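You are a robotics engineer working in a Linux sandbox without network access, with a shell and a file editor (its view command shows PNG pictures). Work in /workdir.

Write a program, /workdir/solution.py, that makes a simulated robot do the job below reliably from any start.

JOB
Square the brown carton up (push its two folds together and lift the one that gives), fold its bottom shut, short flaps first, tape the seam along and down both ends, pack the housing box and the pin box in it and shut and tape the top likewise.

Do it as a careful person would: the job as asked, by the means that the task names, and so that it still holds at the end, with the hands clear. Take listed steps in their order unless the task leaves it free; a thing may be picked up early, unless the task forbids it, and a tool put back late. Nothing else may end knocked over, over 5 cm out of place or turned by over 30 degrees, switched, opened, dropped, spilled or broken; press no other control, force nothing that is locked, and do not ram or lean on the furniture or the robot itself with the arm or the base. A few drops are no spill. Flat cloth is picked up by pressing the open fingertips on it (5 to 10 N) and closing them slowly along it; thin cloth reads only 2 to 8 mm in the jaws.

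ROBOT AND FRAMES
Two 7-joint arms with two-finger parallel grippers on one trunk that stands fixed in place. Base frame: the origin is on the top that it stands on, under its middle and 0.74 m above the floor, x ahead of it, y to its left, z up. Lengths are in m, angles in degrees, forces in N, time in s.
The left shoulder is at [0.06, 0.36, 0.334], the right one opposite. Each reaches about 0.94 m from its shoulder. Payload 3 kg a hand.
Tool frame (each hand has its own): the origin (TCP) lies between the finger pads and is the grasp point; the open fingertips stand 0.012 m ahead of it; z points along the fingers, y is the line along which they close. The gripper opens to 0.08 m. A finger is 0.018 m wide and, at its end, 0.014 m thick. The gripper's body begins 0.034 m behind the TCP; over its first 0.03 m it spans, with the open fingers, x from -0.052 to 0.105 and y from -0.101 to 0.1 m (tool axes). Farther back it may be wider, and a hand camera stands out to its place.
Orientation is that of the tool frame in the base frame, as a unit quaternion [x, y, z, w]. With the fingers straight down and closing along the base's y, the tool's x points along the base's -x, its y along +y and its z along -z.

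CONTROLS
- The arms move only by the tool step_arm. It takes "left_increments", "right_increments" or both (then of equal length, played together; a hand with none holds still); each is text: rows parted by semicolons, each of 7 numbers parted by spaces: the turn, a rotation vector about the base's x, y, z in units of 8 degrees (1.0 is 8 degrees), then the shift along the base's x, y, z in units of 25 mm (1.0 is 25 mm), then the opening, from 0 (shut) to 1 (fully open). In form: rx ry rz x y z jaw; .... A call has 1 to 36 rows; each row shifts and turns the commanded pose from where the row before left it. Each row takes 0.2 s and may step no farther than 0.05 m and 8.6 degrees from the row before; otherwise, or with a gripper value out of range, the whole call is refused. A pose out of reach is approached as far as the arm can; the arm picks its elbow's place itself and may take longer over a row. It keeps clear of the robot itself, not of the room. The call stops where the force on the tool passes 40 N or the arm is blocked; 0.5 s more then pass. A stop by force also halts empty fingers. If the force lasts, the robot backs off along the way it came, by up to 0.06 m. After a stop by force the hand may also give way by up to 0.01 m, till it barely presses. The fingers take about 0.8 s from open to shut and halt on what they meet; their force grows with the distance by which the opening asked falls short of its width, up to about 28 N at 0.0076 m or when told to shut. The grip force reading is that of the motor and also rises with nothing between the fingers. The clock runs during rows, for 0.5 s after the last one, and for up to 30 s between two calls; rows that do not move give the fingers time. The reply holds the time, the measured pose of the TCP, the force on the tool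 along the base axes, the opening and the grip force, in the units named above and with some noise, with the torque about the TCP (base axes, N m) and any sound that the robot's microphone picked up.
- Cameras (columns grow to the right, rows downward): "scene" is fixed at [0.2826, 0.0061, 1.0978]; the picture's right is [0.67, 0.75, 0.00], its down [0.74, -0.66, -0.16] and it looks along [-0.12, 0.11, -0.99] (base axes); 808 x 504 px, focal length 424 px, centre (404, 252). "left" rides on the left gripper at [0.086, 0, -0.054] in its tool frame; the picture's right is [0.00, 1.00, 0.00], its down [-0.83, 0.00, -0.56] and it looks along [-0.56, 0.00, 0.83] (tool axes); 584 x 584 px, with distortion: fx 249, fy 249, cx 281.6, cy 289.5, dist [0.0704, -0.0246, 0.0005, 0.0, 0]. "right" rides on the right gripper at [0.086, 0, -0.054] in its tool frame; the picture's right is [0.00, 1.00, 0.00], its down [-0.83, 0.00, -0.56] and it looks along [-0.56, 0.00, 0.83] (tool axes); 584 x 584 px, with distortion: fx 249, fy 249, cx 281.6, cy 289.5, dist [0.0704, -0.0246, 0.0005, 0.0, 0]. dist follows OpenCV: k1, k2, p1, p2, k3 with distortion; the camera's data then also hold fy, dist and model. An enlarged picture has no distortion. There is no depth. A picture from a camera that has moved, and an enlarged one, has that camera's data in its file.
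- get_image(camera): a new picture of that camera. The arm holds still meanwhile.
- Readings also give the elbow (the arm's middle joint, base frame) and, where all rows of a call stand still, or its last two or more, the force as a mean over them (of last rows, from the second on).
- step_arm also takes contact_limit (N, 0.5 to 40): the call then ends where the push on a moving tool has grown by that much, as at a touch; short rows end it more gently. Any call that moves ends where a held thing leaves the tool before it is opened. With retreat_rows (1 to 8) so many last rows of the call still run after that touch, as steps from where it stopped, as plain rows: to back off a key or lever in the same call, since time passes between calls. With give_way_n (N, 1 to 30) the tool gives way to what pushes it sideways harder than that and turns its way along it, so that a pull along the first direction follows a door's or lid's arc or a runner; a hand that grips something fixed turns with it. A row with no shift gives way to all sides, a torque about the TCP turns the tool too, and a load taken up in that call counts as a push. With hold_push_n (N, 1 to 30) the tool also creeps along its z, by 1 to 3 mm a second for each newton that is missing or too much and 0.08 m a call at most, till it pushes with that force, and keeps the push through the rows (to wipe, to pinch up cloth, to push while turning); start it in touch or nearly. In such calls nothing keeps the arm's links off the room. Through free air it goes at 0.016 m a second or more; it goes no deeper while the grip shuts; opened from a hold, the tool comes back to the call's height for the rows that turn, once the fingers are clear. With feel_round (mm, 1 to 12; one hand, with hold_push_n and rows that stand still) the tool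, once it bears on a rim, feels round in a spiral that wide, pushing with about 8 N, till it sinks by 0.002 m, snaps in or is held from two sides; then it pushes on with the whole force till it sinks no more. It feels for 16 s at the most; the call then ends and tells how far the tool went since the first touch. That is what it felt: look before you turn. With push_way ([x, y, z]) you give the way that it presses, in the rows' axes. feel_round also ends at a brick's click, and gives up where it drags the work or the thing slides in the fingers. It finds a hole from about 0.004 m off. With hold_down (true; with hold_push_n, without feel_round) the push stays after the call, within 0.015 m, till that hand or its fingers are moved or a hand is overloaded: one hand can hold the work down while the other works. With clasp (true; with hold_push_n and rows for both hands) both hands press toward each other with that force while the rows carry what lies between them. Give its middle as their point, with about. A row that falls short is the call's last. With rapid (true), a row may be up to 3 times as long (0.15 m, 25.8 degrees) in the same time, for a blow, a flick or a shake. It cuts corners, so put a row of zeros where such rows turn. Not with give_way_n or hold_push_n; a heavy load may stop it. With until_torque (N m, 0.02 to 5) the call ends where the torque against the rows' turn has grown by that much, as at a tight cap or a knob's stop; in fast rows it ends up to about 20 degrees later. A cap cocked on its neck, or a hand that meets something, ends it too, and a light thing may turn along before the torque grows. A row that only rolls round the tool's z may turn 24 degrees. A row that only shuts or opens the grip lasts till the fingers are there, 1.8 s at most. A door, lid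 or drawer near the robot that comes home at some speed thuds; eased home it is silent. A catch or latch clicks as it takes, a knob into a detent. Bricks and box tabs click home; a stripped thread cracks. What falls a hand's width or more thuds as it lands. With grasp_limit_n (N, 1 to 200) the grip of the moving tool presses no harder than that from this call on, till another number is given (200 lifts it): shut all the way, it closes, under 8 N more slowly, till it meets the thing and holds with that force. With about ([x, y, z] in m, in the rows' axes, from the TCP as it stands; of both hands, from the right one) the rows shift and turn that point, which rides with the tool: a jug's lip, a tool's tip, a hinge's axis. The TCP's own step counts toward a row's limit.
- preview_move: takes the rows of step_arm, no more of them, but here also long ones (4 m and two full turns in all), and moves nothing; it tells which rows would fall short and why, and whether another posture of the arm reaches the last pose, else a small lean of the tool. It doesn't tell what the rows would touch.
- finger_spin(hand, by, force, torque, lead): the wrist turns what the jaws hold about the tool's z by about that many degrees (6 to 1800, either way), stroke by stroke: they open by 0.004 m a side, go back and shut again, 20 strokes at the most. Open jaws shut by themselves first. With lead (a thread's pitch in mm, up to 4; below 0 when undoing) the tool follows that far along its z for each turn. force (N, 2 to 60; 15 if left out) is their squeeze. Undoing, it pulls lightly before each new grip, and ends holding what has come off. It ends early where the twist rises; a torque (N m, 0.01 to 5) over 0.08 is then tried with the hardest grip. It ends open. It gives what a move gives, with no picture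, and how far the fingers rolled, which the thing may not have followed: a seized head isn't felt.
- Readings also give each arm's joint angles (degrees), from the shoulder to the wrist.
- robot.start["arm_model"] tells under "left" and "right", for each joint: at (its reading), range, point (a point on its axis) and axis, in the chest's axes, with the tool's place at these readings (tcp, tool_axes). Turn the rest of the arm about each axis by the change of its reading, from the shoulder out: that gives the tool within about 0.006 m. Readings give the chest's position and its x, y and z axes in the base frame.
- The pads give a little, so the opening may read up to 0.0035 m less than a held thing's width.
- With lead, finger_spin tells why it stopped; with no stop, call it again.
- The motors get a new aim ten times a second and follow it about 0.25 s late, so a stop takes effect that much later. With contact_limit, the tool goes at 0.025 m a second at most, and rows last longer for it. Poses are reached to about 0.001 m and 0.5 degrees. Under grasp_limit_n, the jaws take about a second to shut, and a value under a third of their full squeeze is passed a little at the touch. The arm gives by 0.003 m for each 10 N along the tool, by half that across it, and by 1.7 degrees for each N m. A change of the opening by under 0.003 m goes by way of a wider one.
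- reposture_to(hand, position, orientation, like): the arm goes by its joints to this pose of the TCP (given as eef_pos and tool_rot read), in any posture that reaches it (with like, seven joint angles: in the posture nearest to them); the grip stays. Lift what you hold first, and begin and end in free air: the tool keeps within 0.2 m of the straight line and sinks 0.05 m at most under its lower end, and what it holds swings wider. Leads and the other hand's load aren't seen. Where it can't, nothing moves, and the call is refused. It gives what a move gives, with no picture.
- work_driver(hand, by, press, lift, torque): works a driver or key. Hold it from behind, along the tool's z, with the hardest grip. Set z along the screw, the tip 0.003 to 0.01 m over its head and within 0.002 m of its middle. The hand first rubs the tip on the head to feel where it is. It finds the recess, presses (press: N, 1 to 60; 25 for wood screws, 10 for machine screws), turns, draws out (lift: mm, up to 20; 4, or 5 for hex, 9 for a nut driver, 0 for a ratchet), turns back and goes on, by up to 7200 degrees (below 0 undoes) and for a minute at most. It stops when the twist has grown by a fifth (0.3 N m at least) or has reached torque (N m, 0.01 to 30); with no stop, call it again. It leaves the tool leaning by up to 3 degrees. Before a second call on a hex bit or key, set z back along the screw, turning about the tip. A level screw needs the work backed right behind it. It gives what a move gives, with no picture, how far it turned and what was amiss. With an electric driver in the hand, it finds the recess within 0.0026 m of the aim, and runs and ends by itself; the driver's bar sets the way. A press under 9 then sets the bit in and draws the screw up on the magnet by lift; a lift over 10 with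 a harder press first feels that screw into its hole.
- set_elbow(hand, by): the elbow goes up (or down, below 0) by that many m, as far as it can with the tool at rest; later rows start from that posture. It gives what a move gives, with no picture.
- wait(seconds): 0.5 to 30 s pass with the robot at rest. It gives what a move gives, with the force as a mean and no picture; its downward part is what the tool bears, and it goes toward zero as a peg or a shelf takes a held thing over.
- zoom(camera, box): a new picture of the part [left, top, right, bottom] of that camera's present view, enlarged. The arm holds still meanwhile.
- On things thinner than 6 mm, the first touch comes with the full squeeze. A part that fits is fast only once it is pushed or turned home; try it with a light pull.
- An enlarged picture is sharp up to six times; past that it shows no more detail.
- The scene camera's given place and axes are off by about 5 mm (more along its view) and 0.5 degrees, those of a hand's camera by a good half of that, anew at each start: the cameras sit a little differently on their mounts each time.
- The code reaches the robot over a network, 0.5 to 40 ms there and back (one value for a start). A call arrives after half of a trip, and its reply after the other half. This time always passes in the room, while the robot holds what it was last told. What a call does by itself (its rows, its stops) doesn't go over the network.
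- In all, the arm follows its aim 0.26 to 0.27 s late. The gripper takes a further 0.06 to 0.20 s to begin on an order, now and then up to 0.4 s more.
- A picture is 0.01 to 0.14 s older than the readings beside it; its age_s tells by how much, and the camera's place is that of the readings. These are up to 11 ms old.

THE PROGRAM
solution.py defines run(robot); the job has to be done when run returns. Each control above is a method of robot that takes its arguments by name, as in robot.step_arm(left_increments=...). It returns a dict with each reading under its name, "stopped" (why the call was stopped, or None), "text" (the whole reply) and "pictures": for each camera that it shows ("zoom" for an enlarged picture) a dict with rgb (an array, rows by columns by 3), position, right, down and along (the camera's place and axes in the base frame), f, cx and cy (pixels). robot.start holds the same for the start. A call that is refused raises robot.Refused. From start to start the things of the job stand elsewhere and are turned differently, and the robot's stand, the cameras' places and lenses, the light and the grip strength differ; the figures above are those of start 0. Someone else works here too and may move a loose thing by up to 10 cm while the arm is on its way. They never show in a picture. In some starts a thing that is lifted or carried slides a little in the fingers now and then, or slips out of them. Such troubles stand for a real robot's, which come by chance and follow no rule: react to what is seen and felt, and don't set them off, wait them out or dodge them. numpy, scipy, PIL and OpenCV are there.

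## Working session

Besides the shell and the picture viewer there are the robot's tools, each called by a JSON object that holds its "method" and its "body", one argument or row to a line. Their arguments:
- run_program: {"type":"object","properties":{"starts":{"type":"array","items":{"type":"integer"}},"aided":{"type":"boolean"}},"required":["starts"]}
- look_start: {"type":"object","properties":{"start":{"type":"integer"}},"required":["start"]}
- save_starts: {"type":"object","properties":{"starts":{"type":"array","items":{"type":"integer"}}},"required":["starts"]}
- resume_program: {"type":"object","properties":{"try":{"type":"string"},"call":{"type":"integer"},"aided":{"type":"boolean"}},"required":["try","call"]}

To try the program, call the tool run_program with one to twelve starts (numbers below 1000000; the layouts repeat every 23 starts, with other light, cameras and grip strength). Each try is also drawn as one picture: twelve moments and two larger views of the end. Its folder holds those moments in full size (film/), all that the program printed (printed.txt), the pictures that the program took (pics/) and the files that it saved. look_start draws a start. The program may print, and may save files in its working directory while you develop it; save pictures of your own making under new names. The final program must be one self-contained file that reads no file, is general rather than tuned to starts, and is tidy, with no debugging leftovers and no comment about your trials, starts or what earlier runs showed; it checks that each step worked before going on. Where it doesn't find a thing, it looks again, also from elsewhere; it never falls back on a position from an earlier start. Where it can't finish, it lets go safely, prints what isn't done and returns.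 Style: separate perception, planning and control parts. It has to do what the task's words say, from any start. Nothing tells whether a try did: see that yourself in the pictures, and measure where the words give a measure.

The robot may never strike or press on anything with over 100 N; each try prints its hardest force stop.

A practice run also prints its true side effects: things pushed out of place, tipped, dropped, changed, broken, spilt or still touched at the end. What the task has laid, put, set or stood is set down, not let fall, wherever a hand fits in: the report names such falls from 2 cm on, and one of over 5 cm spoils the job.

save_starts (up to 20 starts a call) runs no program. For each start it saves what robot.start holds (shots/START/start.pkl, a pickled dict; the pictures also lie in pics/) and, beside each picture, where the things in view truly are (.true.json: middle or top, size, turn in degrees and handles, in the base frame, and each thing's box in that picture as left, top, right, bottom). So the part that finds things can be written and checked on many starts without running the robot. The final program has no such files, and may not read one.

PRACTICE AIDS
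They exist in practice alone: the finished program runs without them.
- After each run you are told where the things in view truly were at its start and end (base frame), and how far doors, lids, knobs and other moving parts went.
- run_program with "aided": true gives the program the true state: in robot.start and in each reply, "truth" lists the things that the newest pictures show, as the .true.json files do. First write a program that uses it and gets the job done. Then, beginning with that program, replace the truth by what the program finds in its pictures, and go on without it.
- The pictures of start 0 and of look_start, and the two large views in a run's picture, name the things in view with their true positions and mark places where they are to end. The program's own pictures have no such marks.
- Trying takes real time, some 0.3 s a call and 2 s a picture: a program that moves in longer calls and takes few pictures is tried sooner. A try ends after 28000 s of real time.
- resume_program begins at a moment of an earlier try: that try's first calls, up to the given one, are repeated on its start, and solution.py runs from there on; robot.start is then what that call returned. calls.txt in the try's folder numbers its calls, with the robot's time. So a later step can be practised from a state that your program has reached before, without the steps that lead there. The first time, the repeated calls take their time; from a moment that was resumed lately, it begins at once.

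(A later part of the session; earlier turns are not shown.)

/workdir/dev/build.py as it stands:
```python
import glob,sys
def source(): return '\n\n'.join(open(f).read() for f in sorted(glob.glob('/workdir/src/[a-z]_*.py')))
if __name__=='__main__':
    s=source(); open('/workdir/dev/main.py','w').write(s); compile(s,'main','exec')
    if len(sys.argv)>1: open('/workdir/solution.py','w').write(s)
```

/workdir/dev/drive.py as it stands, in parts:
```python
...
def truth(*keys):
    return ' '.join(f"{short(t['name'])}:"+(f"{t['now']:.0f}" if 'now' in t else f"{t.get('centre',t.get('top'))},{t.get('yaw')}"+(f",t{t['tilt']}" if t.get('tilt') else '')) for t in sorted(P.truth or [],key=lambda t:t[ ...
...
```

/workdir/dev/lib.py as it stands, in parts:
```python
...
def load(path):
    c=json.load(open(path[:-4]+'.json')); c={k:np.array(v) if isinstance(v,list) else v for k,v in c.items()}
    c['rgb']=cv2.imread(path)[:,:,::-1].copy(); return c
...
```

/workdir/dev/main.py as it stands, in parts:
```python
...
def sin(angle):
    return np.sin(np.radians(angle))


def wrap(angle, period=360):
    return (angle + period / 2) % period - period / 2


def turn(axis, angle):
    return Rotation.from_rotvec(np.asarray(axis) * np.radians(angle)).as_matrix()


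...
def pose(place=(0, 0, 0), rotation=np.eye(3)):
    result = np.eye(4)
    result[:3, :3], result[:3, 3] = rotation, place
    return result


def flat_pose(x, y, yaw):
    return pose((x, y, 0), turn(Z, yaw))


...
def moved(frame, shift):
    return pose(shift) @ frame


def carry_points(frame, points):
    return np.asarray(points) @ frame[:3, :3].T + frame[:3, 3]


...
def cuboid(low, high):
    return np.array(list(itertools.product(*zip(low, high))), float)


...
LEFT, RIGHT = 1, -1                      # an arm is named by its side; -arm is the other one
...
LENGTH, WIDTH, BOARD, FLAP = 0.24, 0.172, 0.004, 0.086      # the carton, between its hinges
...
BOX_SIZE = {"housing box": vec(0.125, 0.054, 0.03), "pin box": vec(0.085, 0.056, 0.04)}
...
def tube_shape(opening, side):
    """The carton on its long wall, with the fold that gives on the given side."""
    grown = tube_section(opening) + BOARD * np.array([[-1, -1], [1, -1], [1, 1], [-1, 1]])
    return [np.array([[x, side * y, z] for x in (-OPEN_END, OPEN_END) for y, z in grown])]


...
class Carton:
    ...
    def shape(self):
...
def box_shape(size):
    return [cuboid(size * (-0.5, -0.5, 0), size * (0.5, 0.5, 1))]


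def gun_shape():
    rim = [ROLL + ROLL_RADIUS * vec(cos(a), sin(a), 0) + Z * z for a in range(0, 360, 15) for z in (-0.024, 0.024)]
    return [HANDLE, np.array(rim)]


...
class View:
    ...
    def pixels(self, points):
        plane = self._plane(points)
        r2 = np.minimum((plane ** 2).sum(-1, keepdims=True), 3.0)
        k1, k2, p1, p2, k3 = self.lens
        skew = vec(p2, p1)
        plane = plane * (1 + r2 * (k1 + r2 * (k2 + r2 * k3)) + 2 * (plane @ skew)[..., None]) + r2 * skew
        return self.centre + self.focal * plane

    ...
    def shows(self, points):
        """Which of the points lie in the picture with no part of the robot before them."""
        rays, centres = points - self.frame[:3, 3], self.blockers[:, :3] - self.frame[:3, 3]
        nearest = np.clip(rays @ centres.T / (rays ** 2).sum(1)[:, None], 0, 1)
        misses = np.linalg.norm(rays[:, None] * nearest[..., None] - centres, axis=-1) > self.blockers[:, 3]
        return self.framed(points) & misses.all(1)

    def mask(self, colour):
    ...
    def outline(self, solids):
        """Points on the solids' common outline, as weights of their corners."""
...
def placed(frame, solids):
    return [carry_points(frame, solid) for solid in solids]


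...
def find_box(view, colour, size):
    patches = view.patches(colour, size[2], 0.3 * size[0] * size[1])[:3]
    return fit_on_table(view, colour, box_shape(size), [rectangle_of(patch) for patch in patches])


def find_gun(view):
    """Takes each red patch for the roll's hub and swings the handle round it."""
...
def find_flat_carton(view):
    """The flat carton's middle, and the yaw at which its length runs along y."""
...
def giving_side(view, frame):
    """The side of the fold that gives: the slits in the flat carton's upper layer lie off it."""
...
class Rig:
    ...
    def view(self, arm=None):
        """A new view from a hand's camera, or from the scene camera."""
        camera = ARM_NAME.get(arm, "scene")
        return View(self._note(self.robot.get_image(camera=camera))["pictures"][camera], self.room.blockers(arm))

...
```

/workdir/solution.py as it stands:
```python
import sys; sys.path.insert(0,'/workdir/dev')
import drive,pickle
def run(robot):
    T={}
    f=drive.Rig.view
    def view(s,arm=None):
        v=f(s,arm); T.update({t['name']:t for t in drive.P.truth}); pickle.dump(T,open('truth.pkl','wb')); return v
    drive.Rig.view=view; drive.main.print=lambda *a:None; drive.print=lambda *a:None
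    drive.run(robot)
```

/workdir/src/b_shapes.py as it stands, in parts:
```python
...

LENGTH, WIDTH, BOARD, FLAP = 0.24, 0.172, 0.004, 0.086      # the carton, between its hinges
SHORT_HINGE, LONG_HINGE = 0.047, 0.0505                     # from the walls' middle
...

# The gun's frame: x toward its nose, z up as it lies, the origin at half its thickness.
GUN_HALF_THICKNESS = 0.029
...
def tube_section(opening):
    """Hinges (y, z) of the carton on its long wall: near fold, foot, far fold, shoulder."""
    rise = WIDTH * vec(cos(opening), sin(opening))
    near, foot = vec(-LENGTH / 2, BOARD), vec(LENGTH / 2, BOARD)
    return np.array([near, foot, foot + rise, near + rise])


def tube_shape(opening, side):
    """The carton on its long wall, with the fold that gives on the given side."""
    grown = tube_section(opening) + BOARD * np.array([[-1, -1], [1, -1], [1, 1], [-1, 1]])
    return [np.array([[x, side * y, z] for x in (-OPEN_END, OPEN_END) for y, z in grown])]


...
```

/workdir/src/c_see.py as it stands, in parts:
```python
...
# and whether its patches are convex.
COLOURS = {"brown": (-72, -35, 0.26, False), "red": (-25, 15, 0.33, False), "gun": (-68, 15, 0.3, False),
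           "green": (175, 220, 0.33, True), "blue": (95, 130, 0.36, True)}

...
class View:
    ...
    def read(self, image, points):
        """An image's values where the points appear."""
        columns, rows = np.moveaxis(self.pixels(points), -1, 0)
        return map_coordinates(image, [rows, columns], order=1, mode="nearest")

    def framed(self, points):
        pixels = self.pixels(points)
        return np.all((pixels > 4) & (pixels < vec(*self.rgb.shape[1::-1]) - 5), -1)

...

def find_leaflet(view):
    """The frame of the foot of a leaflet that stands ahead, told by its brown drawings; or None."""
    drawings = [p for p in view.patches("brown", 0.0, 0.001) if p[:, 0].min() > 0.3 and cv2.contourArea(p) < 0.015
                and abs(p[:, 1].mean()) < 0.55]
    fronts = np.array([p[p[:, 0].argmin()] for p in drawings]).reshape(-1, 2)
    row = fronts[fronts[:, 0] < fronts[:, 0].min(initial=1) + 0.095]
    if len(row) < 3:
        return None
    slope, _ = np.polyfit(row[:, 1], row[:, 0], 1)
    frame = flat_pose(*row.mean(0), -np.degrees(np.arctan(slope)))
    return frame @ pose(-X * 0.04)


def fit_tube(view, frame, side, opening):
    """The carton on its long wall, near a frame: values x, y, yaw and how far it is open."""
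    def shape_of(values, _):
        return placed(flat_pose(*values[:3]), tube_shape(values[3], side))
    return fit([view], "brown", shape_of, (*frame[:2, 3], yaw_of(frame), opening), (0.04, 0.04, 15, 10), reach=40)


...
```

{"method": "run_program", "body": {
  "starts": [0,2,7,9,10,11,13,15,17,21],
  "aided": true
}}

```text
start 0: the program ran to its end; ended at 27 s after 18 calls; force stops 0; side effects: none; picture: runs/046_start0/film.png
truly, at the start (base frame, m): housing box middle [0.196, -0.172, 0.015], turned -57.0 degrees; brown carton inside top [0.16, 0.165, 0.089], turned 90.0 degrees; pin box middle [0.043, -0.122, 0.02], turned -80.0 degrees; brown carton back bottom flap middle [0.209, 0.335, 0.012], turned to 0.0 degrees (shut 90.0, open 0.0)
truly, at the end (base frame, m): brown carton middle [0.115, 0.165, 0.002], turned 90.0 degrees; housing box middle [0.196, -0.172, 0.015], turned -57.0 degrees; brown carton inside top [0.16, 0.165, 0.089], turned 90.0 degrees; pin box middle [0.043, -0.122, 0.02], turned -80.0 degrees
truly, parts that move: brown carton back bottom flap turns from 90 (shut) to 0 (open) degrees: 0 at the start, 0 to 0 on the way, 0 at the end

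start 2: the program ran to its end; ended at 27 s after 18 calls; force stops 0; side effects: none; picture: runs/046_start2/film.png
truly, at the start (base frame, m): housing box middle [0.092, 0.176, 0.015], turned 35.0 degrees; brown carton inside top [0.09, -0.165, 0.089], turned -90.0 degrees; pin box middle [0.215, 0.147, 0.02], turned -77.0 degrees; leaflet middle [0.529, -0.25, 0.133], turned -90.0 degrees; brown carton back top flap middle [0.229, -0.335, 0.012], turned to 0.0 degrees (shut 90.0, open 0.0); red tape gun middle [0.164, -0.586, 0.029], turned 10.0 degrees; clipboard middle [0.5, 0.28, 0.009], turned -84.0 degrees
truly, at the end (base frame, m): brown carton middle [0.135, -0.165, 0.002], turned -90.0 degrees; housing box middle [0.092, 0.176, 0.015], turned 35.0 degrees; brown carton inside top [0.09, -0.165, 0.089], turned -90.0 degrees; pin box middle [0.215, 0.147, 0.02], turned -77.0 degrees
truly, parts that move: brown carton back top flap turns from 90 (shut) to 0 (open) degrees: 0 at the start, 0 to 0 on the way, 0 at the end

start 7: the program ran to its end; ended at 26 s after 17 calls; force stops 0; side effects: none; picture: runs/046_start7/film.png
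truly, at the start (base frame, m): housing box middle [0.198, -0.205, 0.015], turned 14.0 degrees; brown carton inside top [0.16, 0.115, 0.089], turned 90.0 degrees; pin box middle [0.045, -0.175, 0.02], turned 105.0 degrees; brown carton back bottom flap middle [0.209, 0.285, 0.012], turned to 0.0 degrees (shut 90.0, open 0.0)
truly, at the end (base frame, m): brown carton middle [0.115, 0.115, 0.002], turned 90.0 degrees; housing box middle [0.198, -0.205, 0.015], turned 14.0 degrees; brown carton inside top [0.16, 0.115, 0.089], turned 90.0 degrees; pin box middle [0.045, -0.175, 0.02], turned 105.0 degrees
truly, parts that move: brown carton back bottom flap turns from 90 (shut) to 0 (open) degrees: 0 at the start, 0 to 0 on the way, 0 at the end

start 9: the program ran to its end; ended at 27 s after 18 calls; force stops 0; side effects: none; picture: runs/046_start9/film.png
truly, at the start (base frame, m): housing box middle [0.114, 0.112, 0.015], turned -84.0 degrees; brown carton inside top [0.09, -0.165, 0.089], turned -90.0 degrees; pin box middle [0.254, 0.135, 0.02], turned 35.0 degrees; leaflet middle [0.529, -0.25, 0.133], turned -90.0 degrees; red tape gun middle [0.164, -0.586, 0.029], turned 10.0 degrees; brown carton right top flap middle [0.225, -0.37, 0.005], turned to -0.0 degrees (shut 90.0, open 0.0); brown carton back top flap middle [0.229, -0.335, 0.012], turned to 0.0 degrees (shut 90.0, open 0.0); brown carton left top flap middle [0.225, -0.13, 0.009], turned to 0.0 degrees (shut 90.0, open 0.0)
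truly, at the end (base frame, m): brown carton middle [0.135, -0.165, 0.002], turned -90.0 degrees; housing box middle [0.114, 0.112, 0.015], turned -84.0 degrees; brown carton inside top [0.09, -0.165, 0.089], turned -90.0 degrees; pin box middle [0.254, 0.135, 0.02], turned 35.0 degrees
truly, parts that move: brown carton right top flap turns from 90 (shut) to 0 (open) degrees: -0 at the start, -0 to -0 on the way, -0 at the end; brown carton back top flap turns from 90 (shut) to 0 (open) degrees: 0 at the start, 0 to 0 on the way, 0 at the end; brown carton left top flap turns from 90 (shut) to 0 (open) degrees: 0 at the start, 0 to 0 on the way, 0 at the end

start 10: the program ran to its end; ended at 27 s after 18 calls; force stops 0; side effects: none; picture: runs/046_start10/film.png
truly, at the start (base frame, m): housing box middle [0.036, 0.171, 0.015], turned -114.0 degrees; brown carton inside top [0.095, -0.138, 0.089], turned -76.0 degrees; pin box middle [0.229, 0.111, 0.02], turned 126.0 degrees; leaflet middle [0.498, -0.187, 0.133], turned -78.0 degrees; brown carton back top flap middle [0.271, -0.269, 0.012], turned to 0.0 degrees (shut 90.0, open 0.0); clipboard middle [0.5, 0.28, 0.009], turned -84.0 degrees; red tape gun middle [0.227, -0.554, 0.029], turned 27.0 degrees; brown carton back wall middle [0.18, -0.292, 0.012], turned to 178.0 degrees (shut 90.0, open 0.0)
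truly, at the end (base frame, m): brown carton middle [0.139, -0.128, 0.002], turned -76.0 degrees; housing box middle [0.036, 0.171, 0.015], turned -114.0 degrees; brown carton inside top [0.095, -0.138, 0.089], turned -76.0 degrees; pin box middle [0.229, 0.111, 0.02], turned 126.0 degrees
truly, parts that move: brown carton back top flap turns from 90 (shut) to 0 (open) degrees: 0 at the start, 0 to 0 on the way, 0 at the end; brown carton back wall turns from 90 (shut) to 0 (open) degrees: 178 at the start, 178 to 178 on the way, 178 at the end

start 11: the program ran to its end; ended at 26 s after 17 calls; force stops 0; side effects: none; picture: runs/046_start11/film.png
truly, at the start (base frame, m): housing box middle [0.047, 0.132, 0.015], turned -116.0 degrees; brown carton inside top [0.159, -0.106, 0.089], turned -77.0 degrees; pin box middle [0.181, 0.184, 0.02], turned 161.0 degrees; leaflet middle [0.471, -0.053, 0.133], turned -87.0 degrees; brown carton back top flap middle [0.332, -0.239, 0.012], turned to 0.0 degrees (shut 90.0, open 0.0); clipboard middle [0.5, 0.38, 0.009], turned -84.0 degrees; brown carton front top flap middle [0.293, -0.074, 0.002], turned to 0.0 degrees (shut 90.0, open 0.0); brown carton back wall middle [0.241, -0.261, 0.012], turned to 178.0 degrees (shut 90.0, open 0.0); brown carton left top flap middle [0.282, -0.041, 0.009], turned to 0.0 degrees (shut 90.0, open 0.0); brown carton left wall middle [0.194, -0.061, 0.009], turned to 2.0 degrees (shut 90.0, open 0.0); brown carton back bottom flap middle [0.149, -0.282, 0.012], turned to 0.0 degrees (shut 90.0, open 0.0)
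truly, at the end (base frame, m): brown carton middle [0.202, -0.095, 0.002], turned -77.0 degrees; housing box middle [0.047, 0.132, 0.015], turned -116.0 degrees; brown carton inside top [0.159, -0.106, 0.089], turned -77.0 degrees; pin box middle [0.181, 0.184, 0.02], turned 161.0 degrees
truly, parts that move: brown carton back top flap turns from 90 (shut) to 0 (open) degrees: 0 at the start, 0 to 0 on the way, 0 at the end; brown carton front top flap turns from 90 (shut) to 0 (open) degrees: 0 at the start, 0 to 0 on the way, 0 at the end; brown carton back wall turns from 90 (shut) to 0 (open) degrees: 178 at the start, 178 to 178 on the way, 178 at the end; brown carton left top flap turns from 90 (shut) to 0 (open) degrees: 0 at the start, 0 to 0 on the way, 0 at the end; brown carton left wall turns from 90 (shut) to 0 (open) degrees: 2 at the start, 2 to 2 on the way, 2 at the end; brown carton back bottom flap turns from 90 (shut) to 0 (open) degrees: 0 at the start, 0 to 0 on the way, 0 at the end

start 13: the program ran to its end; ended at 27 s after 17 calls; force stops 0; side effects: none; picture: runs/046_start13/film.png
truly, at the start (base frame, m): housing box middle [0.233, 0.171, 0.015], turned -90.0 degrees; brown carton inside top [0.084, -0.088, 0.089], turned -86.0 degrees; pin box middle [0.039, 0.197, 0.02], turned 114.0 degrees; clipboard middle [0.5, 0.38, 0.009], turned -84.0 degrees; leaflet middle [0.453, -0.284, 0.133], turned -93.0 degrees; brown carton back top flap middle [0.235, -0.247, 0.012], turned to 0.0 degrees (shut 90.0, open 0.0)
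truly, at the end (base frame, m): brown carton middle [0.129, -0.084, 0.002], turned -86.0 degrees; housing box middle [0.233, 0.171, 0.015], turned -90.0 degrees; brown carton inside top [0.084, -0.088, 0.089], turned -86.0 degrees; pin box middle [0.039, 0.197, 0.02], turned 114.0 degrees; leaflet middle [0.453, -0.284, 0.133], turned -93.0 degrees
truly, parts that move: brown carton back top flap turns from 90 (shut) to 0 (open) degrees: 0 at the start, 0 to 0 on the way, 0 at the end

start 15: the program ran to its end; ended at 26 s after 17 calls; force stops 0; side effects: none; picture: runs/046_start15/film.png
truly, at the start (base frame, m): housing box middle [0.043, 0.199, 0.015], turned -159.0 degrees; brown carton inside top [0.124, -0.112, 0.089], turned -80.0 degrees; pin box middle [0.192, 0.217, 0.02], turned -22.0 degrees; leaflet middle [0.49, -0.091, 0.133], turned -76.0 degrees; brown carton back top flap middle [0.289, -0.256, 0.012], turned to 0.0 degrees (shut 90.0, open 0.0); clipboard middle [0.5, 0.38, 0.009], turned -84.0 degrees; red tape gun middle [0.246, -0.492, 0.029], turned 3.0 degrees; brown carton back wall middle [0.196, -0.272, 0.012], turned to 178.0 degrees (shut 90.0, open 0.0); brown carton front top flap middle [0.26, -0.088, 0.002], turned to 0.0 degrees (shut 90.0, open 0.0); brown carton left top flap middle [0.25, -0.054, 0.009], turned to 0.0 degrees (shut 90.0, open 0.0)
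truly, at the end (base frame, m): brown carton middle [0.168, -0.104, 0.002], turned -80.0 degrees; housing box middle [0.043, 0.199, 0.015], turned -159.0 degrees; brown carton inside top [0.124, -0.112, 0.089], turned -80.0 degrees; pin box middle [0.192, 0.217, 0.02], turned -22.0 degrees
truly, parts that move: brown carton back top flap turns from 90 (shut) to 0 (open) degrees: 0 at the start, 0 to 0 on the way, 0 at the end; brown carton back wall turns from 90 (shut) to 0 (open) degrees: 178 at the start, 178 to 178 on the way, 178 at the end; brown carton front top flap turns from 90 (shut) to 0 (open) degrees: 0 at the start, 0 to 0 on the way, 0 at the end; brown carton left top flap turns from 90 (shut) to 0 (open) degrees: 0 at the start, 0 to 0 on the way, 0 at the end

start 17: the program ran to its end; ended at 26 s after 17 calls; force stops 0; side effects: none; picture: runs/046_start17/film.png
truly, at the start (base frame, m): housing box middle [0.164, -0.151, 0.015], turned 116.0 degrees; brown carton inside top [0.16, 0.115, 0.089], turned 90.0 degrees; pin box middle [0.038, -0.199, 0.02], turned 83.0 degrees; brown carton back bottom flap middle [0.209, 0.285, 0.012], turned to 0.0 degrees (shut 90.0, open 0.0)
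truly, at the end (base frame, m): brown carton middle [0.115, 0.115, 0.002], turned 90.0 degrees; housing box middle [0.164, -0.151, 0.015], turned 116.0 degrees; brown carton inside top [0.16, 0.115, 0.089], turned 90.0 degrees; pin box middle [0.038, -0.199, 0.02], turned 83.0 degrees
truly, parts that move: brown carton back bottom flap turns from 90 (shut) to 0 (open) degrees: 0 at the start, 0 to 0 on the way, 0 at the end

start 21: the program ran to its end; ended at 27 s after 18 calls; force stops 0; side effects: none; picture: runs/046_start21/film.png
truly, at the start (base frame, m): housing box middle [0.12, 0.14, 0.015], turned 3.0 degrees; brown carton inside top [0.09, -0.165, 0.089], turned -90.0 degrees; pin box middle [0.253, 0.108, 0.02], turned 59.0 degrees; red tape gun middle [0.164, -0.586, 0.029], turned 10.0 degrees; brown carton right top flap middle [0.225, -0.37, 0.005], turned to -0.0 degrees (shut 90.0, open 0.0); brown carton back top flap middle [0.229, -0.335, 0.012], turned to 0.0 degrees (shut 90.0, open 0.0); leaflet middle [0.529, -0.25, 0.133], turned -90.0 degrees; brown carton back wall middle [0.135, -0.335, 0.012], turned to 178.0 degrees (shut 90.0, open 0.0); brown carton back bottom flap middle [0.041, -0.335, 0.012], turned to 0.0 degrees (shut 90.0, open 0.0); brown carton front top flap middle [0.229, -0.165, 0.002], turned to 0.0 degrees (shut 90.0, open 0.0); clipboard middle [0.5, 0.28, 0.009], turned -84.0 degrees
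truly, at the end (base frame, m): brown carton middle [0.135, -0.165, 0.002], turned -90.0 degrees; housing box middle [0.12, 0.14, 0.015], turned 3.0 degrees; brown carton inside top [0.09, -0.165, 0.089], turned -90.0 degrees; pin box middle [0.253, 0.108, 0.02], turned 59.0 degrees
truly, parts that move: brown carton right top flap turns from 90 (shut) to 0 (open) degrees: -0 at the start, -0 to -0 on the way, -0 at the end; brown carton back top flap turns from 90 (shut) to 0 (open) degrees: 0 at the start, 0 to 0 on the way, 0 at the end; brown carton back wall turns from 90 (shut) to 0 (open) degrees: 178 at the start, 178 to 178 on the way, 178 at the end; brown carton back bottom flap turns from 90 (shut) to 0 (open) degrees: 0 at the start, 0 to 0 on the way, 0 at the end; brown carton front top flap turns from 90 (shut) to 0 (open) degrees: 0 at the start, 0 to 0 on the way, 0 at the end
```

```bash
cd /workdir; cat > dev/p2.py <<'E'
from sc import *
import pickle,json,glob
for run in sorted(glob.glob('../runs/046_*'),key=lambda s:int(s.split('start')[1])):
    job=pickle.load(open(run+'/state_1.pkl','rb'))[2]; T=pickle.load(open(run+'/truth.pkl','rb')); out=run[-7:]
    def e(m,n,per=180,off=np.zeros(3)):
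        if m.visible<0.2 or m.agreement<0.4: return '-'
        q=f'({m.agreement:.2f},{m.visible:.1f})'
        if n=='C':
            t=T['brown carton inside']; f=flat_pose(*t['top'][:2],t['yaw']-90); c=carry_points(f,(-0.045,0.086,0)); return q+f"[{(m.values[0]-c[0])*1e3:.0f},{(m.values[1]-c[1])*1e3:.0f},{wrap(m.values[2]-t['yaw'],90):.1f}]{giving_side(v,flat_pose(*m.values))}"
        return q+(f"[{(m.values[0]-T[n]['centre'][0])*1e3:.0f},{(m.values[1]-T[n]['centre'][1])*1e3:.0f},{wrap(m.values[2]-T[n]['yaw'],per):.0f}]" if n in T else str(m.values.round(2)))
    for i,v in enumerate(job.views):
        print(out,i,'H',e(find_box(v,'blue',BOX_SIZE['housing box']),'housing box'),'P',e(find_box(v,'green',BOX_SIZE['pin box']),'pin box'),'G',e(find_gun(v),'red tape gun',360),'C',e(find_flat_carton(v),'C'))
E
cd dev; python3 p2.py; python3 sheet.py 46 -c 8 -h 230
```

```text
_start0 0 H (1.00,1.0)[-3,6,-0] P - G - C (0.71,0.5)[-2,10,-0.5]1
_start0 1 H (0.79,0.8)[-1,-5,-2] P (1.00,0.9)[-0,-2,-1] G (0.97,1.0)[  0.09   0.58 189.27] C (0.65,0.8)[0,-12,-0.6]1
_start0 2 H (1.00,1.0)[0,-5,0] P - G - C (1.00,0.3)[-2,1,-0.1]1
_start0 3 H (1.00,1.0)[-0,5,-0] P (0.73,1.0)[0,6,2] G - C (0.84,0.3)[1,14,-1.5]1
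_start2 0 H (1.00,0.4)[5,2,-0] P (1.00,1.0)[4,2,-1] G - C (1.00,0.3)[1,1,-0.0]-1
_start2 1 H (1.00,1.0)[-8,-3,-0] P (1.00,1.0)[-7,-3,-0] G - C (0.94,0.4)[-8,-0,-0.1]-1
_start2 2 H - P (1.00,1.0)[-4,5,-0] G (0.84,0.3)[ 0.19 -0.6  64.55] C (0.71,0.5)[-6,6,0.4]-1
_start2 3 H (1.00,0.9)[1,-5,-2] P (1.00,0.7)[1,-4,0] G (0.89,1.0)[ 0.16 -0.59 11.16] C (0.63,0.9)[-1,-16,-0.4]-1
_start7 0 H (1.00,1.0)[0,-4,0] P - G - C (0.75,0.4)[-4,2,0.1]1
_start7 1 H (1.00,0.6)[4,-1,0] P (1.00,1.0)[3,-1,-0] G (0.95,1.0)[  0.08   0.54 190.35] C (0.83,0.7)[-1,2,0.2]1
_start7 2 H (1.00,1.0)[-4,0,0] P - G - C (1.00,0.3)[-8,9,0.1]1
_start7 3 H (1.00,1.0)[3,-1,0] P (0.85,1.0)[4,-2,0] G - C (0.88,0.4)[4,8,-1.5]1
_start9 0 H (1.00,0.6)[4,0,-1] P (1.00,1.0)[4,0,-0] G - C (1.00,0.3)[1,-1,0.1]-1
_start9 1 H (1.00,1.0)[-3,-0,-1] P (1.00,1.0)[-3,-0,-0] G - C (0.82,0.4)[-3,2,0.2]-1
_start9 2 H (1.00,0.6)[-0,2,-0] P (1.00,1.0)[0,2,-0] G (0.84,0.3)[ 0.19 -0.61 66.72] C (0.71,0.5)[-3,6,0.2]-1
_start9 3 H (0.59,1.0)[1,-0,1] P (0.61,0.7)[-16,3,86] G (0.89,1.0)[ 0.16 -0.59 11.57] C (0.59,0.9)[-1,-15,-0.4]-1
start10 0 H - P (1.00,1.0)[-1,4,-0] G - C (1.00,0.4)[-2,-2,0.3]-1
start10 1 H (0.62,1.0)[-0,-5,0] P (0.74,1.0)[3,-4,-1] G - C (0.82,0.4)[0,-5,-0.5]-1
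start10 2 H - P (1.00,1.0)[-1,0,-0] G (0.76,0.6)[ 0.24 -0.56 52.96] C (0.73,0.5)[-5,5,0.8]-1
start10 3 H (0.86,1.0)[3,-9,4] P (1.00,0.9)[1,-4,-2] G (0.45,1.0)[ 0.23 -0.55 30.66] C (0.63,0.8)[-5,9,0.3]-1
start11 0 H - P (1.00,1.0)[-7,-1,0] G - C (1.00,0.5)[-10,-8,0.1]-1
start11 1 H (0.72,1.0)[0,1,-1] P (1.00,1.0)[2,2,0] G - C (0.82,0.5)[-1,-0,-0.2]-1
start11 2 H - P (1.00,1.0)[-4,1,-0] G (0.83,0.6)[ 0.19 -0.52 13.54] C (0.73,0.6)[-6,-8,0.4]-1
start11 3 H (0.63,1.0)[24,4,22] P (1.00,0.4)[8,10,-0] G (0.88,1.0)[ 0.19 -0.51 13.2 ] C (0.74,0.9)[2,14,0.2]-1
start13 0 H (1.00,1.0)[4,-2,1] P - G - C (1.00,0.4)[4,-5,0.8]-1
start13 1 H (0.74,1.0)[-3,2,-1] P (0.62,1.0)[-3,3,2] G - C (0.81,0.4)[-3,5,0.2]-1
start13 2 H (1.00,1.0)[6,1,-1] P - G (0.79,0.5)[ 0.16 -0.51 15.32] C (0.71,0.5)[5,-7,0.7]-1
start13 3 H (0.76,0.5)[-10,-3,4] P (1.00,1.0)[-5,-9,1] G (0.92,1.0)[ 0.15 -0.52 15.54] C (0.65,0.7)[-8,-18,0.1]-1
start15 0 H - P (1.00,1.0)[-4,0,1] G - C (0.99,0.5)[-5,-4,0.3]-1
start15 1 H (0.82,1.0)[4,1,1] P (1.00,1.0)[5,3,0] G - C (0.69,0.5)[3,3,-0.6]-1
start15 2 H - P (1.00,1.0)[5,1,1] G (0.87,0.9)[ 0.25 -0.49  3.33] C (0.65,0.6)[1,-6,0.1]-1
start15 3 H (0.75,1.0)[-4,-1,2] P (1.00,0.4)[-3,-1,-1] G (0.57,1.0)[ 0.23 -0.49  7.31] C (0.68,0.8)[-9,9,-0.3]-1
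start17 0 H (1.00,1.0)[3,-3,-0] P - G - C (0.74,0.5)[-1,2,-0.0]1
start17 1 H (1.00,1.0)[-1,6,-1] P (0.79,1.0)[-0,4,-1] G (0.95,1.0)[  0.08   0.54 189.78] C (0.72,0.7)[-4,8,0.0]1
start17 2 H (1.00,1.0)[2,4,0] P - G - C (1.00,0.3)[-1,10,0.1]1
start17 3 H (1.00,1.0)[-1,-4,-0] P (1.00,1.0)[0,-4,-1] G - C (0.74,0.4)[-5,2,0.0]1
start21 0 H (1.00,0.6)[5,-3,-0] P (1.00,1.0)[4,-2,0] G - C (1.00,0.3)[1,-2,0.1]-1
start21 1 H (1.00,1.0)[-3,3,-0] P (0.73,1.0)[-4,3,1] G - C (0.82,0.4)[-7,7,-0.5]-1
start21 2 H (1.00,0.6)[-2,-0,-0] P (1.00,1.0)[-1,-0,0] G (0.81,0.3)[ 0.19 -0.61 65.19] C (0.71,0.5)[-3,-2,0.3]-1
start21 3 H (1.00,1.0)[-1,-3,-1] P (1.00,0.8)[1,-1,0] G (0.93,1.0)[ 0.16 -0.59 10.8 ] C (0.62,0.9)[-2,-13,-0.5]-1
['/workdir/runs/046_start0', '/workdir/runs/046_start10', '/workdir/runs/046_start11', '/workdir/runs/046_start13', '/workdir/runs/046_start15', '/workdir/runs/046_start17', '/workdir/runs/046_start2', '/workdir/runs/046_start21', '/workdir/runs/046_start7', '/workdir/runs/046_start9'] 40
```

View /workdir/view/a.png

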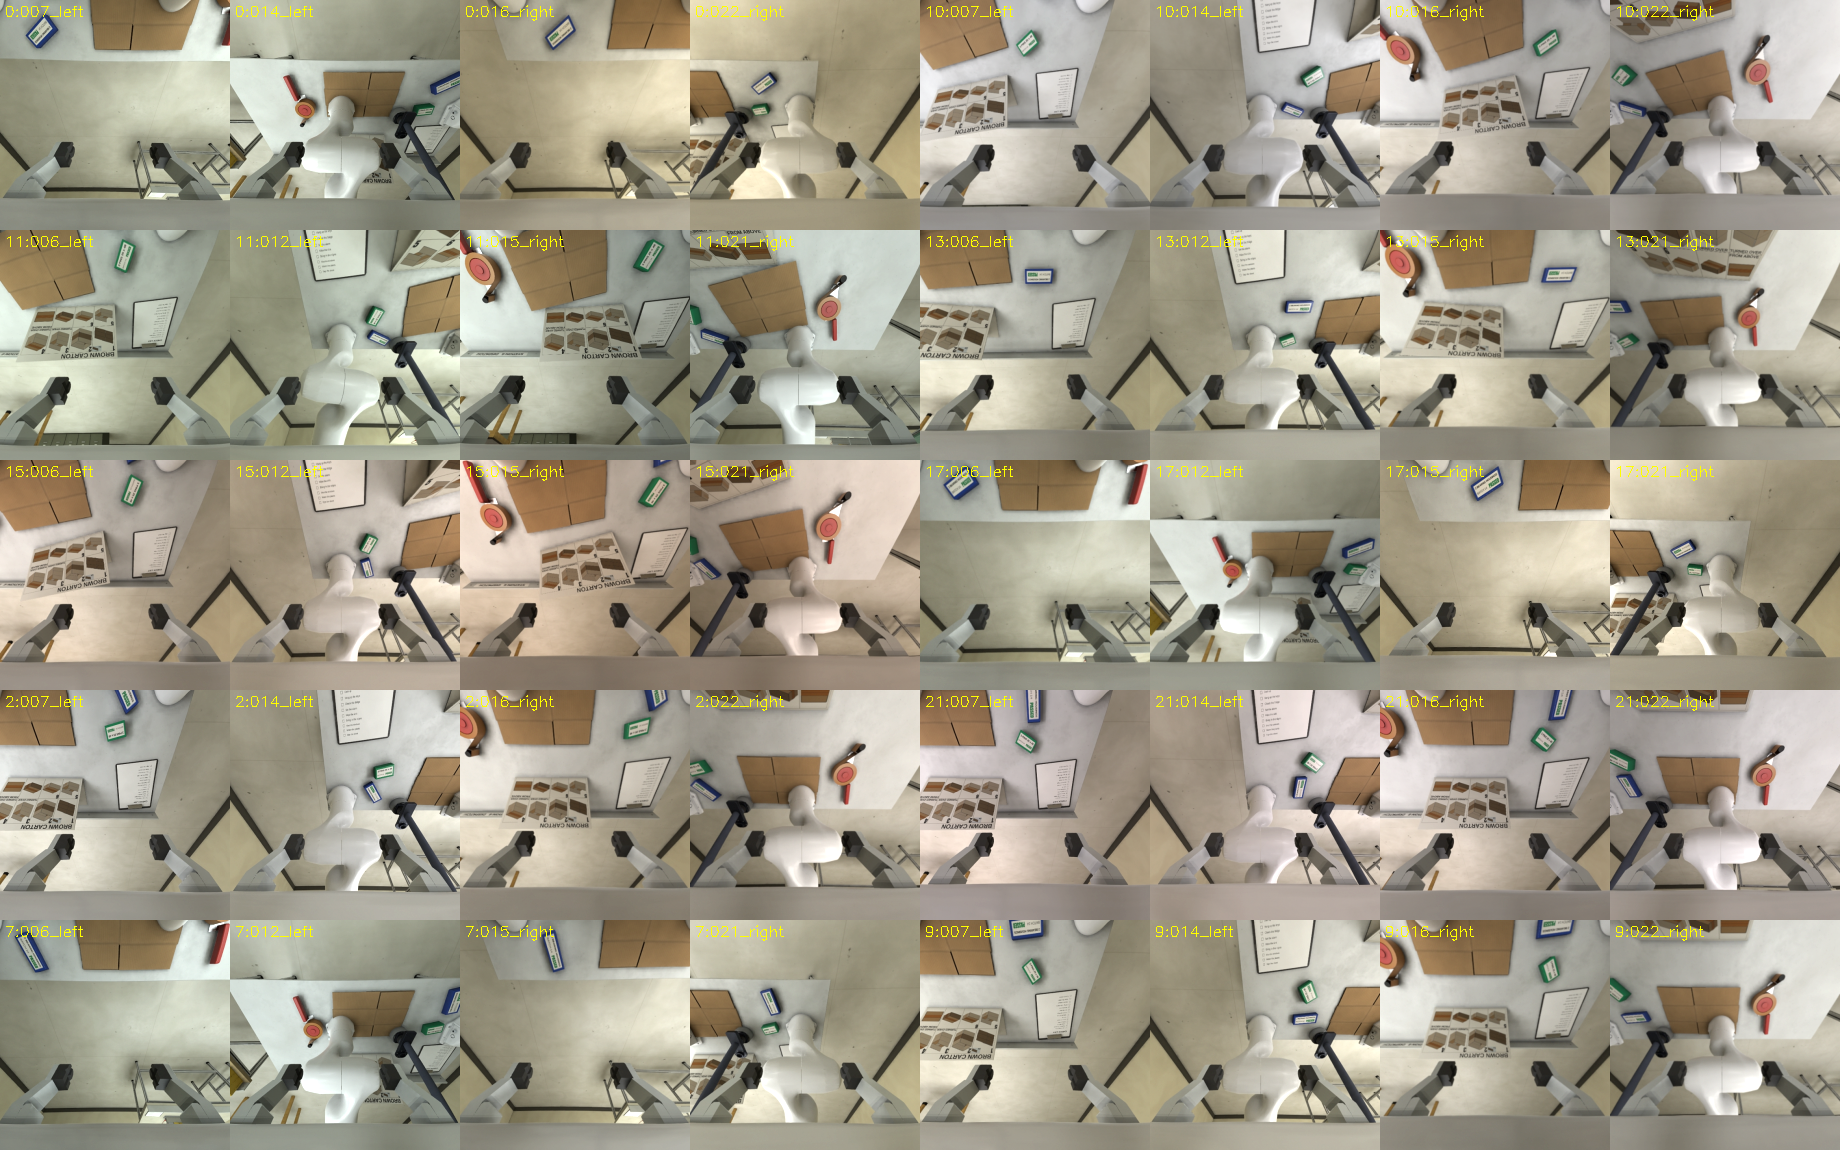

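```bash
cd /workdir/dev; cat > ov.py <<'E'
from sc import *
import pickle
def overlay(v,colour,solids,size=420,pad=25):
    im=v.rgb[:,:,::-1].copy(); W=v.outline(solids); pts=W@np.vstack(solids); px=v.pixels(pts); ok=v.shows(pts)
    lo=np.maximum(px.min(0)-pad,0).astype(int); hi=np.minimum(px.max(0)+pad,im.shape[1::-1]).astype(int); k=size/max(hi-lo)
    g=np.percentile(im,98); im=np.clip(im*(235/max(g,120)),0,255).astype(np.uint8)
    c=cv2.resize(im[lo[1]:hi[1],lo[0]:hi[0]],None,fx=k,fy=k,interpolation=cv2.INTER_CUBIC)
    m=cv2.resize(v.mask(colour)[lo[1]:hi[1],lo[0]:hi[0]],c.shape[1::-1],interpolation=cv2.INTER_NEAREST)
    cv2.drawContours(c,cv2.findContours(m,cv2.RETR_LIST,cv2.CHAIN_APPROX_NONE)[0],-1,(0,255,255),1)
    for p,o in zip(px,ok): cv2.circle(c,tuple(((p-lo+0.5)*k).astype(int).tolist()),2,(255,0,255) if o else (255,255,0),-1)
    out=np.zeros((size+2,size+2,3),np.uint8); out[:c.shape[0],:c.shape[1]]=c[:size+2,:size+2]; return out
def sheet(ims,c=4):
    while len(ims)%c: ims.append(ims[0]*0)
    cv2.imwrite('/workdir/view/a.png',np.vstack([np.hstack(ims[i:i+c]) for i in range(0,len(ims),c)]))
def V(s,i,run=46): return pickle.load(open(f'../runs/{run:03d}_start{s}/state_1.pkl','rb'))[2].views[i]
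E
python3 - <<'E'
from ov import *
ims=[]
for s,i in ((9,3),(13,2)):
    v=V(s,i); m=find_flat_carton(v); ims.append(overlay(v,'brown',placed(flat_pose(*m.values)@pose(-Y*WIDTH/2),tube_shape(2,LEFT))))
for s,i,c,n in ((9,3,'green','pin box'),(11,3,'blue','housing box'),(10,1,'blue','housing box'),(13,1,'green','pin box')):
    v=V(s,i); m=find_box(v,c,BOX_SIZE[n]); ims.append(overlay(v,c,placed(flat_pose(*m.values),box_shape(BOX_SIZE[n]))))
for s,i in ((10,3),(2,2)):
    v=V(s,i); m=find_gun(v); ims.append(overlay(v,'gun',placed(moved(flat_pose(*m.values),Z*0.029),gun_shape())))
sheet(ims)
E
```

```text
(no output)
```

View /workdir/view/a.png

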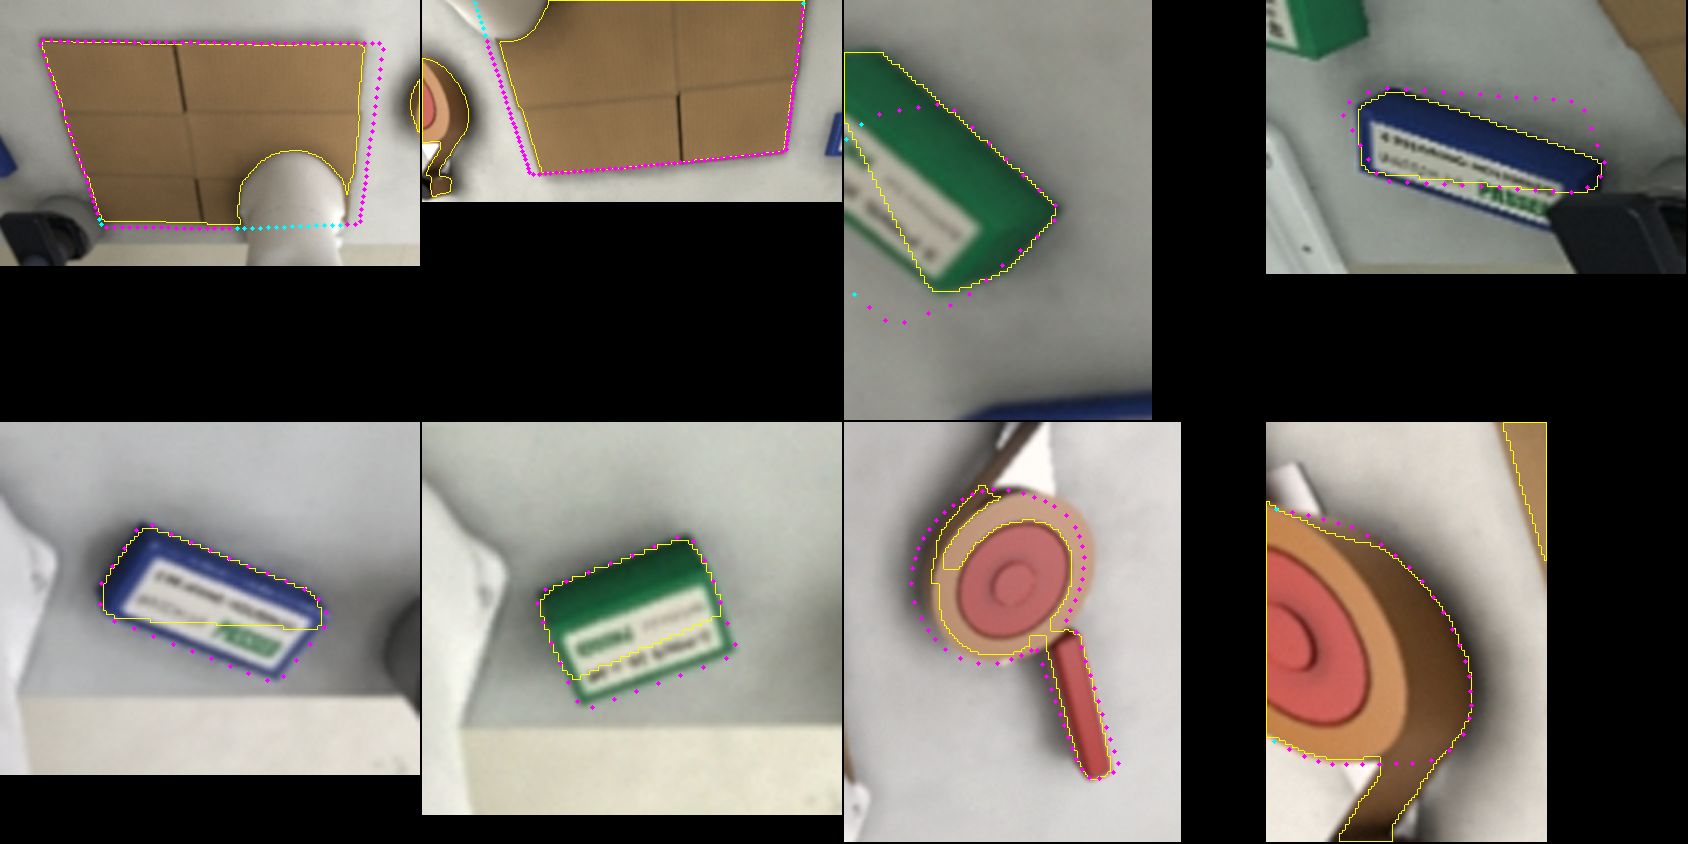

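```bash
cd /workdir; python3 - <<'E'
import re
s=open('src/b_shapes.py').read()
s=s.replace("grown = tube_section(opening) + BOARD * np.array([[-1, -1], [1, -1], [1, 1], [-1, 1]])","grown = tube_section(opening) + BOARD * np.array([[-1, -1], [1, -1], [1, 1], [-1, 1]]) * (sin(opening), 1)")
s=s.replace("LENGTH, WIDTH, BOARD, FLAP = 0.24, 0.172,","LENGTH, WIDTH, BOARD, FLAP = 0.24, 0.17,")
s=s.replace("# The gun's frame","LEAFLET_WIDTH, LEAFLET_HEIGHT, LEAFLET_LEAN = 0.42, 0.3, 28\n\n# The gun's frame")
open('src/b_shapes.py','w').write(s)
s=open('src/c_see.py').read()
s=s.replace('''"gun": (-68, 15, 0.3, False),
           "green": (175, 220, 0.33, True), "blue": (95, 130, 0.36, True)}''','''"gun": (-68, 15, 0.22, False),
           "green": (170, 225, 0.2, True), "blue": (90, 135, 0.24, True)}''')
a=s.index('def find_leaflet'); b=s.index('def fit_tube')
s=s[:a]+'''def find_leaflet(views):
    """Sweeps a leaning sheet through the views till its small brown drawings coincide.

    Returns the sheet's frame and the span along it in which it may stand, or None.
    """
    def drawings(view):
        _, labels, stats, _ = cv2.connectedComponentsWithStats(view.mask("brown"))
        return (stats[:, cv2.CC_STAT_AREA] < 3000)[labels].astype(np.uint8)

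    def shared(frame):
        points = carry_points(frame, sheet)
        return sheet[np.all([view.read(mask, points) * view.framed(points) for view, mask in zip(views, masks)], 0), 1]

    masks = [drawings(view) for view in views]
    sheet = np.array([(0, y, z) for y in np.arange(-0.5, 0.5, 0.008) for z in np.arange(0.03, 0.26, 0.012)])
    frames = [flat_pose(x, 0, yaw) @ pose(rotation=turn(Y, LEAFLET_LEAN))
              for x in np.arange(0.3, 0.6, 0.006) for yaw in range(-24, 25, 3)]
    frame = max(frames, key=lambda f: len(shared(f)))
    found = shared(frame)
    if len(found) < 60:
        return None
    first, last = np.percentile(found, (3, 97))
    return frame, last + 0.02 - LEAFLET_WIDTH, first - 0.02 + LEAFLET_WIDTH


'''+s[b:]
open('src/c_see.py','w').write(s)
E
cd dev; python3 build.py; cat > p3.py <<'E'
from sc import *
import pickle,json,glob
for run in sorted(glob.glob('../runs/046_*'),key=lambda s:int(s.split('start')[1])):
    job=pickle.load(open(run+'/state_1.pkl','rb'))[2]; T=pickle.load(open(run+'/truth.pkl','rb')); t0=time.time(); L=find_leaflet(job.views[::2]); dt=time.time()-t0
    if L is None: print(run[-7:],None); continue
    t=T['leaflet']; f=flat_pose(*t['centre'][:2],t['yaw']+90)@pose(-X*0.0965); I=np.linalg.inv(f)
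    print(run[-7:],carry_points(I@L[0],[(0,L[1],0),(0,L[2],0)]).round(3).tolist(),f'{dt:.1f}s')
E
python3 p3.py; python3 p2.py | awk '{print}' | grep -E " [13] H" | cut -c1-150; python3 - <<'E'
import json,glob
S=set()
for f in glob.glob('/workdir/shots/*/pics/*.true.json'):
    for t in json.load(open(f))['things']:
        if 'size' in t: S.add((t['name'],tuple(t['size'])))
print(sorted(S))
E
```

```text
_start0 None
_start0 1 H (1.00,0.8)[-1,-4,-0] P (1.00,0.9)[-0,-3,-0] G (0.98,1.0)[  0.09   0.58 189.47] C (0.81,0.8)[0,-6,-0.6]1
_start0 3 H (1.00,1.0)[-0,5,-0] P (1.00,1.0)[-0,6,0] G - C (0.82,0.3)[0,9,-1.4]1
_start2 1 H (1.00,1.0)[-8,-3,-0] P (1.00,1.0)[-7,-2,-0] G - C (0.92,0.4)[-8,5,-0.1]-1
_start2 3 H (1.00,0.9)[2,-5,0] P (1.00,0.7)[1,-6,2] G (0.98,1.0)[ 0.16 -0.59 10.85] C (0.64,0.9)[-1,-10,-0.4]-1
_start7 1 H (1.00,0.6)[3,-1,1] P (1.00,1.0)[3,-1,0] G (0.96,1.0)[  0.09   0.54 190.22] C (0.95,0.7)[-1,-4,0.1]1
_start7 3 H (1.00,1.0)[3,-1,1] P (1.00,1.0)[4,-1,-1] G - C (0.85,0.4)[3,3,-1.4]1
_start9 1 H (1.00,1.0)[-3,-1,-1] P (1.00,1.0)[-3,-1,-0] G - C (0.82,0.4)[-4,7,0.1]-1
_start9 3 H (0.71,1.0)[2,-2,1] P (0.65,0.7)[-16,1,85] G (0.98,1.0)[ 0.16 -0.59 10.4 ] C (0.60,0.9)[-1,-10,-0.5]-1
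start10 1 H (1.00,1.0)[1,-5,1] P (0.94,1.0)[2,-3,1] G - C (0.82,0.4)[-1,-0,-0.5]-1
start10 3 H (1.00,1.0)[4,-8,1] P (1.00,0.9)[1,-5,-0] G (0.98,1.0)[ 0.23 -0.55 28.57] C (0.64,0.8)[-4,5,0.3]-1
start11 1 H (1.00,1.0)[1,1,0] P (1.00,1.0)[2,1,0] G - C (0.82,0.5)[-1,4,-0.1]-1
start11 3 H (0.66,1.0)[23,5,20] P (1.00,0.5)[7,9,-1] G (0.98,1.0)[ 0.19 -0.51 13.29] C (0.83,1.0)[4,7,0.2]-1
start13 1 H (1.00,1.0)[-2,4,1] P (1.00,1.0)[-2,3,1] G - C (0.80,0.5)[-3,10,0.2]-1
start13 3 H (1.00,0.5)[-7,-5,1] P (1.00,1.0)[-6,-7,-1] G (0.98,1.0)[ 0.15 -0.52 14.91] C (0.70,0.7)[-8,-13,0.0]-1
start15 1 H (1.00,1.0)[6,2,0] P (1.00,1.0)[5,3,1] G - C (0.69,0.5)[2,8,-0.6]-1
start15 3 H (1.00,1.0)[-3,-2,0] P (1.00,0.4)[-3,-2,-0] G (1.00,1.0)[ 0.24 -0.49  3.94] C (0.69,0.8)[-8,3,-0.3]-1
start17 1 H (1.00,1.0)[-0,5,-0] P (1.00,1.0)[0,5,1] G (0.95,1.0)[  0.08   0.54 190.03] C (0.90,0.7)[-4,2,-0.0]1
start17 3 H (1.00,1.0)[-1,-4,-1] P (1.00,1.0)[0,-4,0] G - C (0.74,0.4)[-5,-3,-0.1]1
start21 1 H (1.00,1.0)[-2,3,-0] P (1.00,1.0)[-3,4,-0] G - C (0.78,0.4)[-6,12,-0.5]-1
start21 3 H (1.00,1.0)[1,-3,-0] P (1.00,0.8)[0,-2,-1] G (0.98,1.0)[ 0.16 -0.59 10.67] C (0.64,0.9)[-2,-8,-0.5]-1
[('brown carton inside', (0.228, 0.158)), ('clipboard', (0.228, 0.32, 0.018)), ('housing box', (0.125, 0.054, 0.03)), ('leaflet', (0.42, 0.193, 0.265)), ('pin box', (0.085, 0.056, 0.04)), ('red tape gun', (0.307, 0.125, 0.058))]Traceback (most recent call last):
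  File "/workdir/dev/p3.py", line 6, in <module>
    t=T['leaflet']; f=flat_pose(*t['centre'][:2],t['yaw']+90)@pose(-X*0.0965); I=np.linalg.inv(f)
      ~^^^^^^^^^^^
KeyError: 'leaflet'
```

```bash
cd /workdir/dev; sed -i "s/t=T\['leaflet'\];/t=T.get('leaflet') or dict(zip(('centre','yaw'),((LF[k:={9:2,21:2}.get(int(run.split('start')[1]),int(run.split('start')[1]))][:2],LF[k][2]))));/" p3.py; python3 p3.py; python3 - <<'E'
from ov import *
for s,i in ((0,1),(7,1),(17,1),(2,3),(9,3),(10,3),(11,3),(13,3),(15,3),(21,3)):
    v=V(s,i); v._masks={}; v._distances={}; m=find_flat_carton(v)
    f=fit([v],'brown',lambda p,_:placed(flat_pose(*p[:3]),[cuboid((-p[3]/2,-p[4]/2,0),(p[3]/2,p[4]/2,0.011))]),[*m.values,0.272,0.405],[.04,.04,10,.02,.02])
    print(s,f.values[3:].round(4),f.agreement)
E
```

```text
_start0 None
_start2 [[0.012, -0.225, 0.0], [-0.011, 0.212, 0.0]] 0.7s
_start7 None
_start9 [[0.018, -0.225, 0.0], [-0.004, 0.206, 0.0]] 0.7s
start10 [[0.012, -0.22, 0.0], [0.012, 0.213, 0.0]] 0.7s
start11 [[0.0, -0.226, 0.0], [0.0, 0.206, 0.0]] 0.7s
start13 [[0.013, -0.218, 0.0], [0.013, 0.268, 0.0]] 0.7s
start15 [[0.004, -0.222, 0.0], [-0.004, 0.218, 0.0]] 0.8s
start17 None
start21 [[0.018, -0.225, 0.0], [-0.004, 0.202, 0.0]] 0.7s
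0 [0.262 0.399] 0.9894736842105263
7 [0.266 0.398] 1.0
17 [0.265 0.397] 1.0
2 [0.263 0.398] 0.9622641509433962
9 [0.262 0.397] 0.9615384615384616
10 [0.262 0.394] 0.9903846153846154
11 [0.271 0.403] 1.0
13 [0.265 0.394] 1.0
15 [0.266 0.397] 1.0
21 [0.264 0.399] 0.9711538461538461
```

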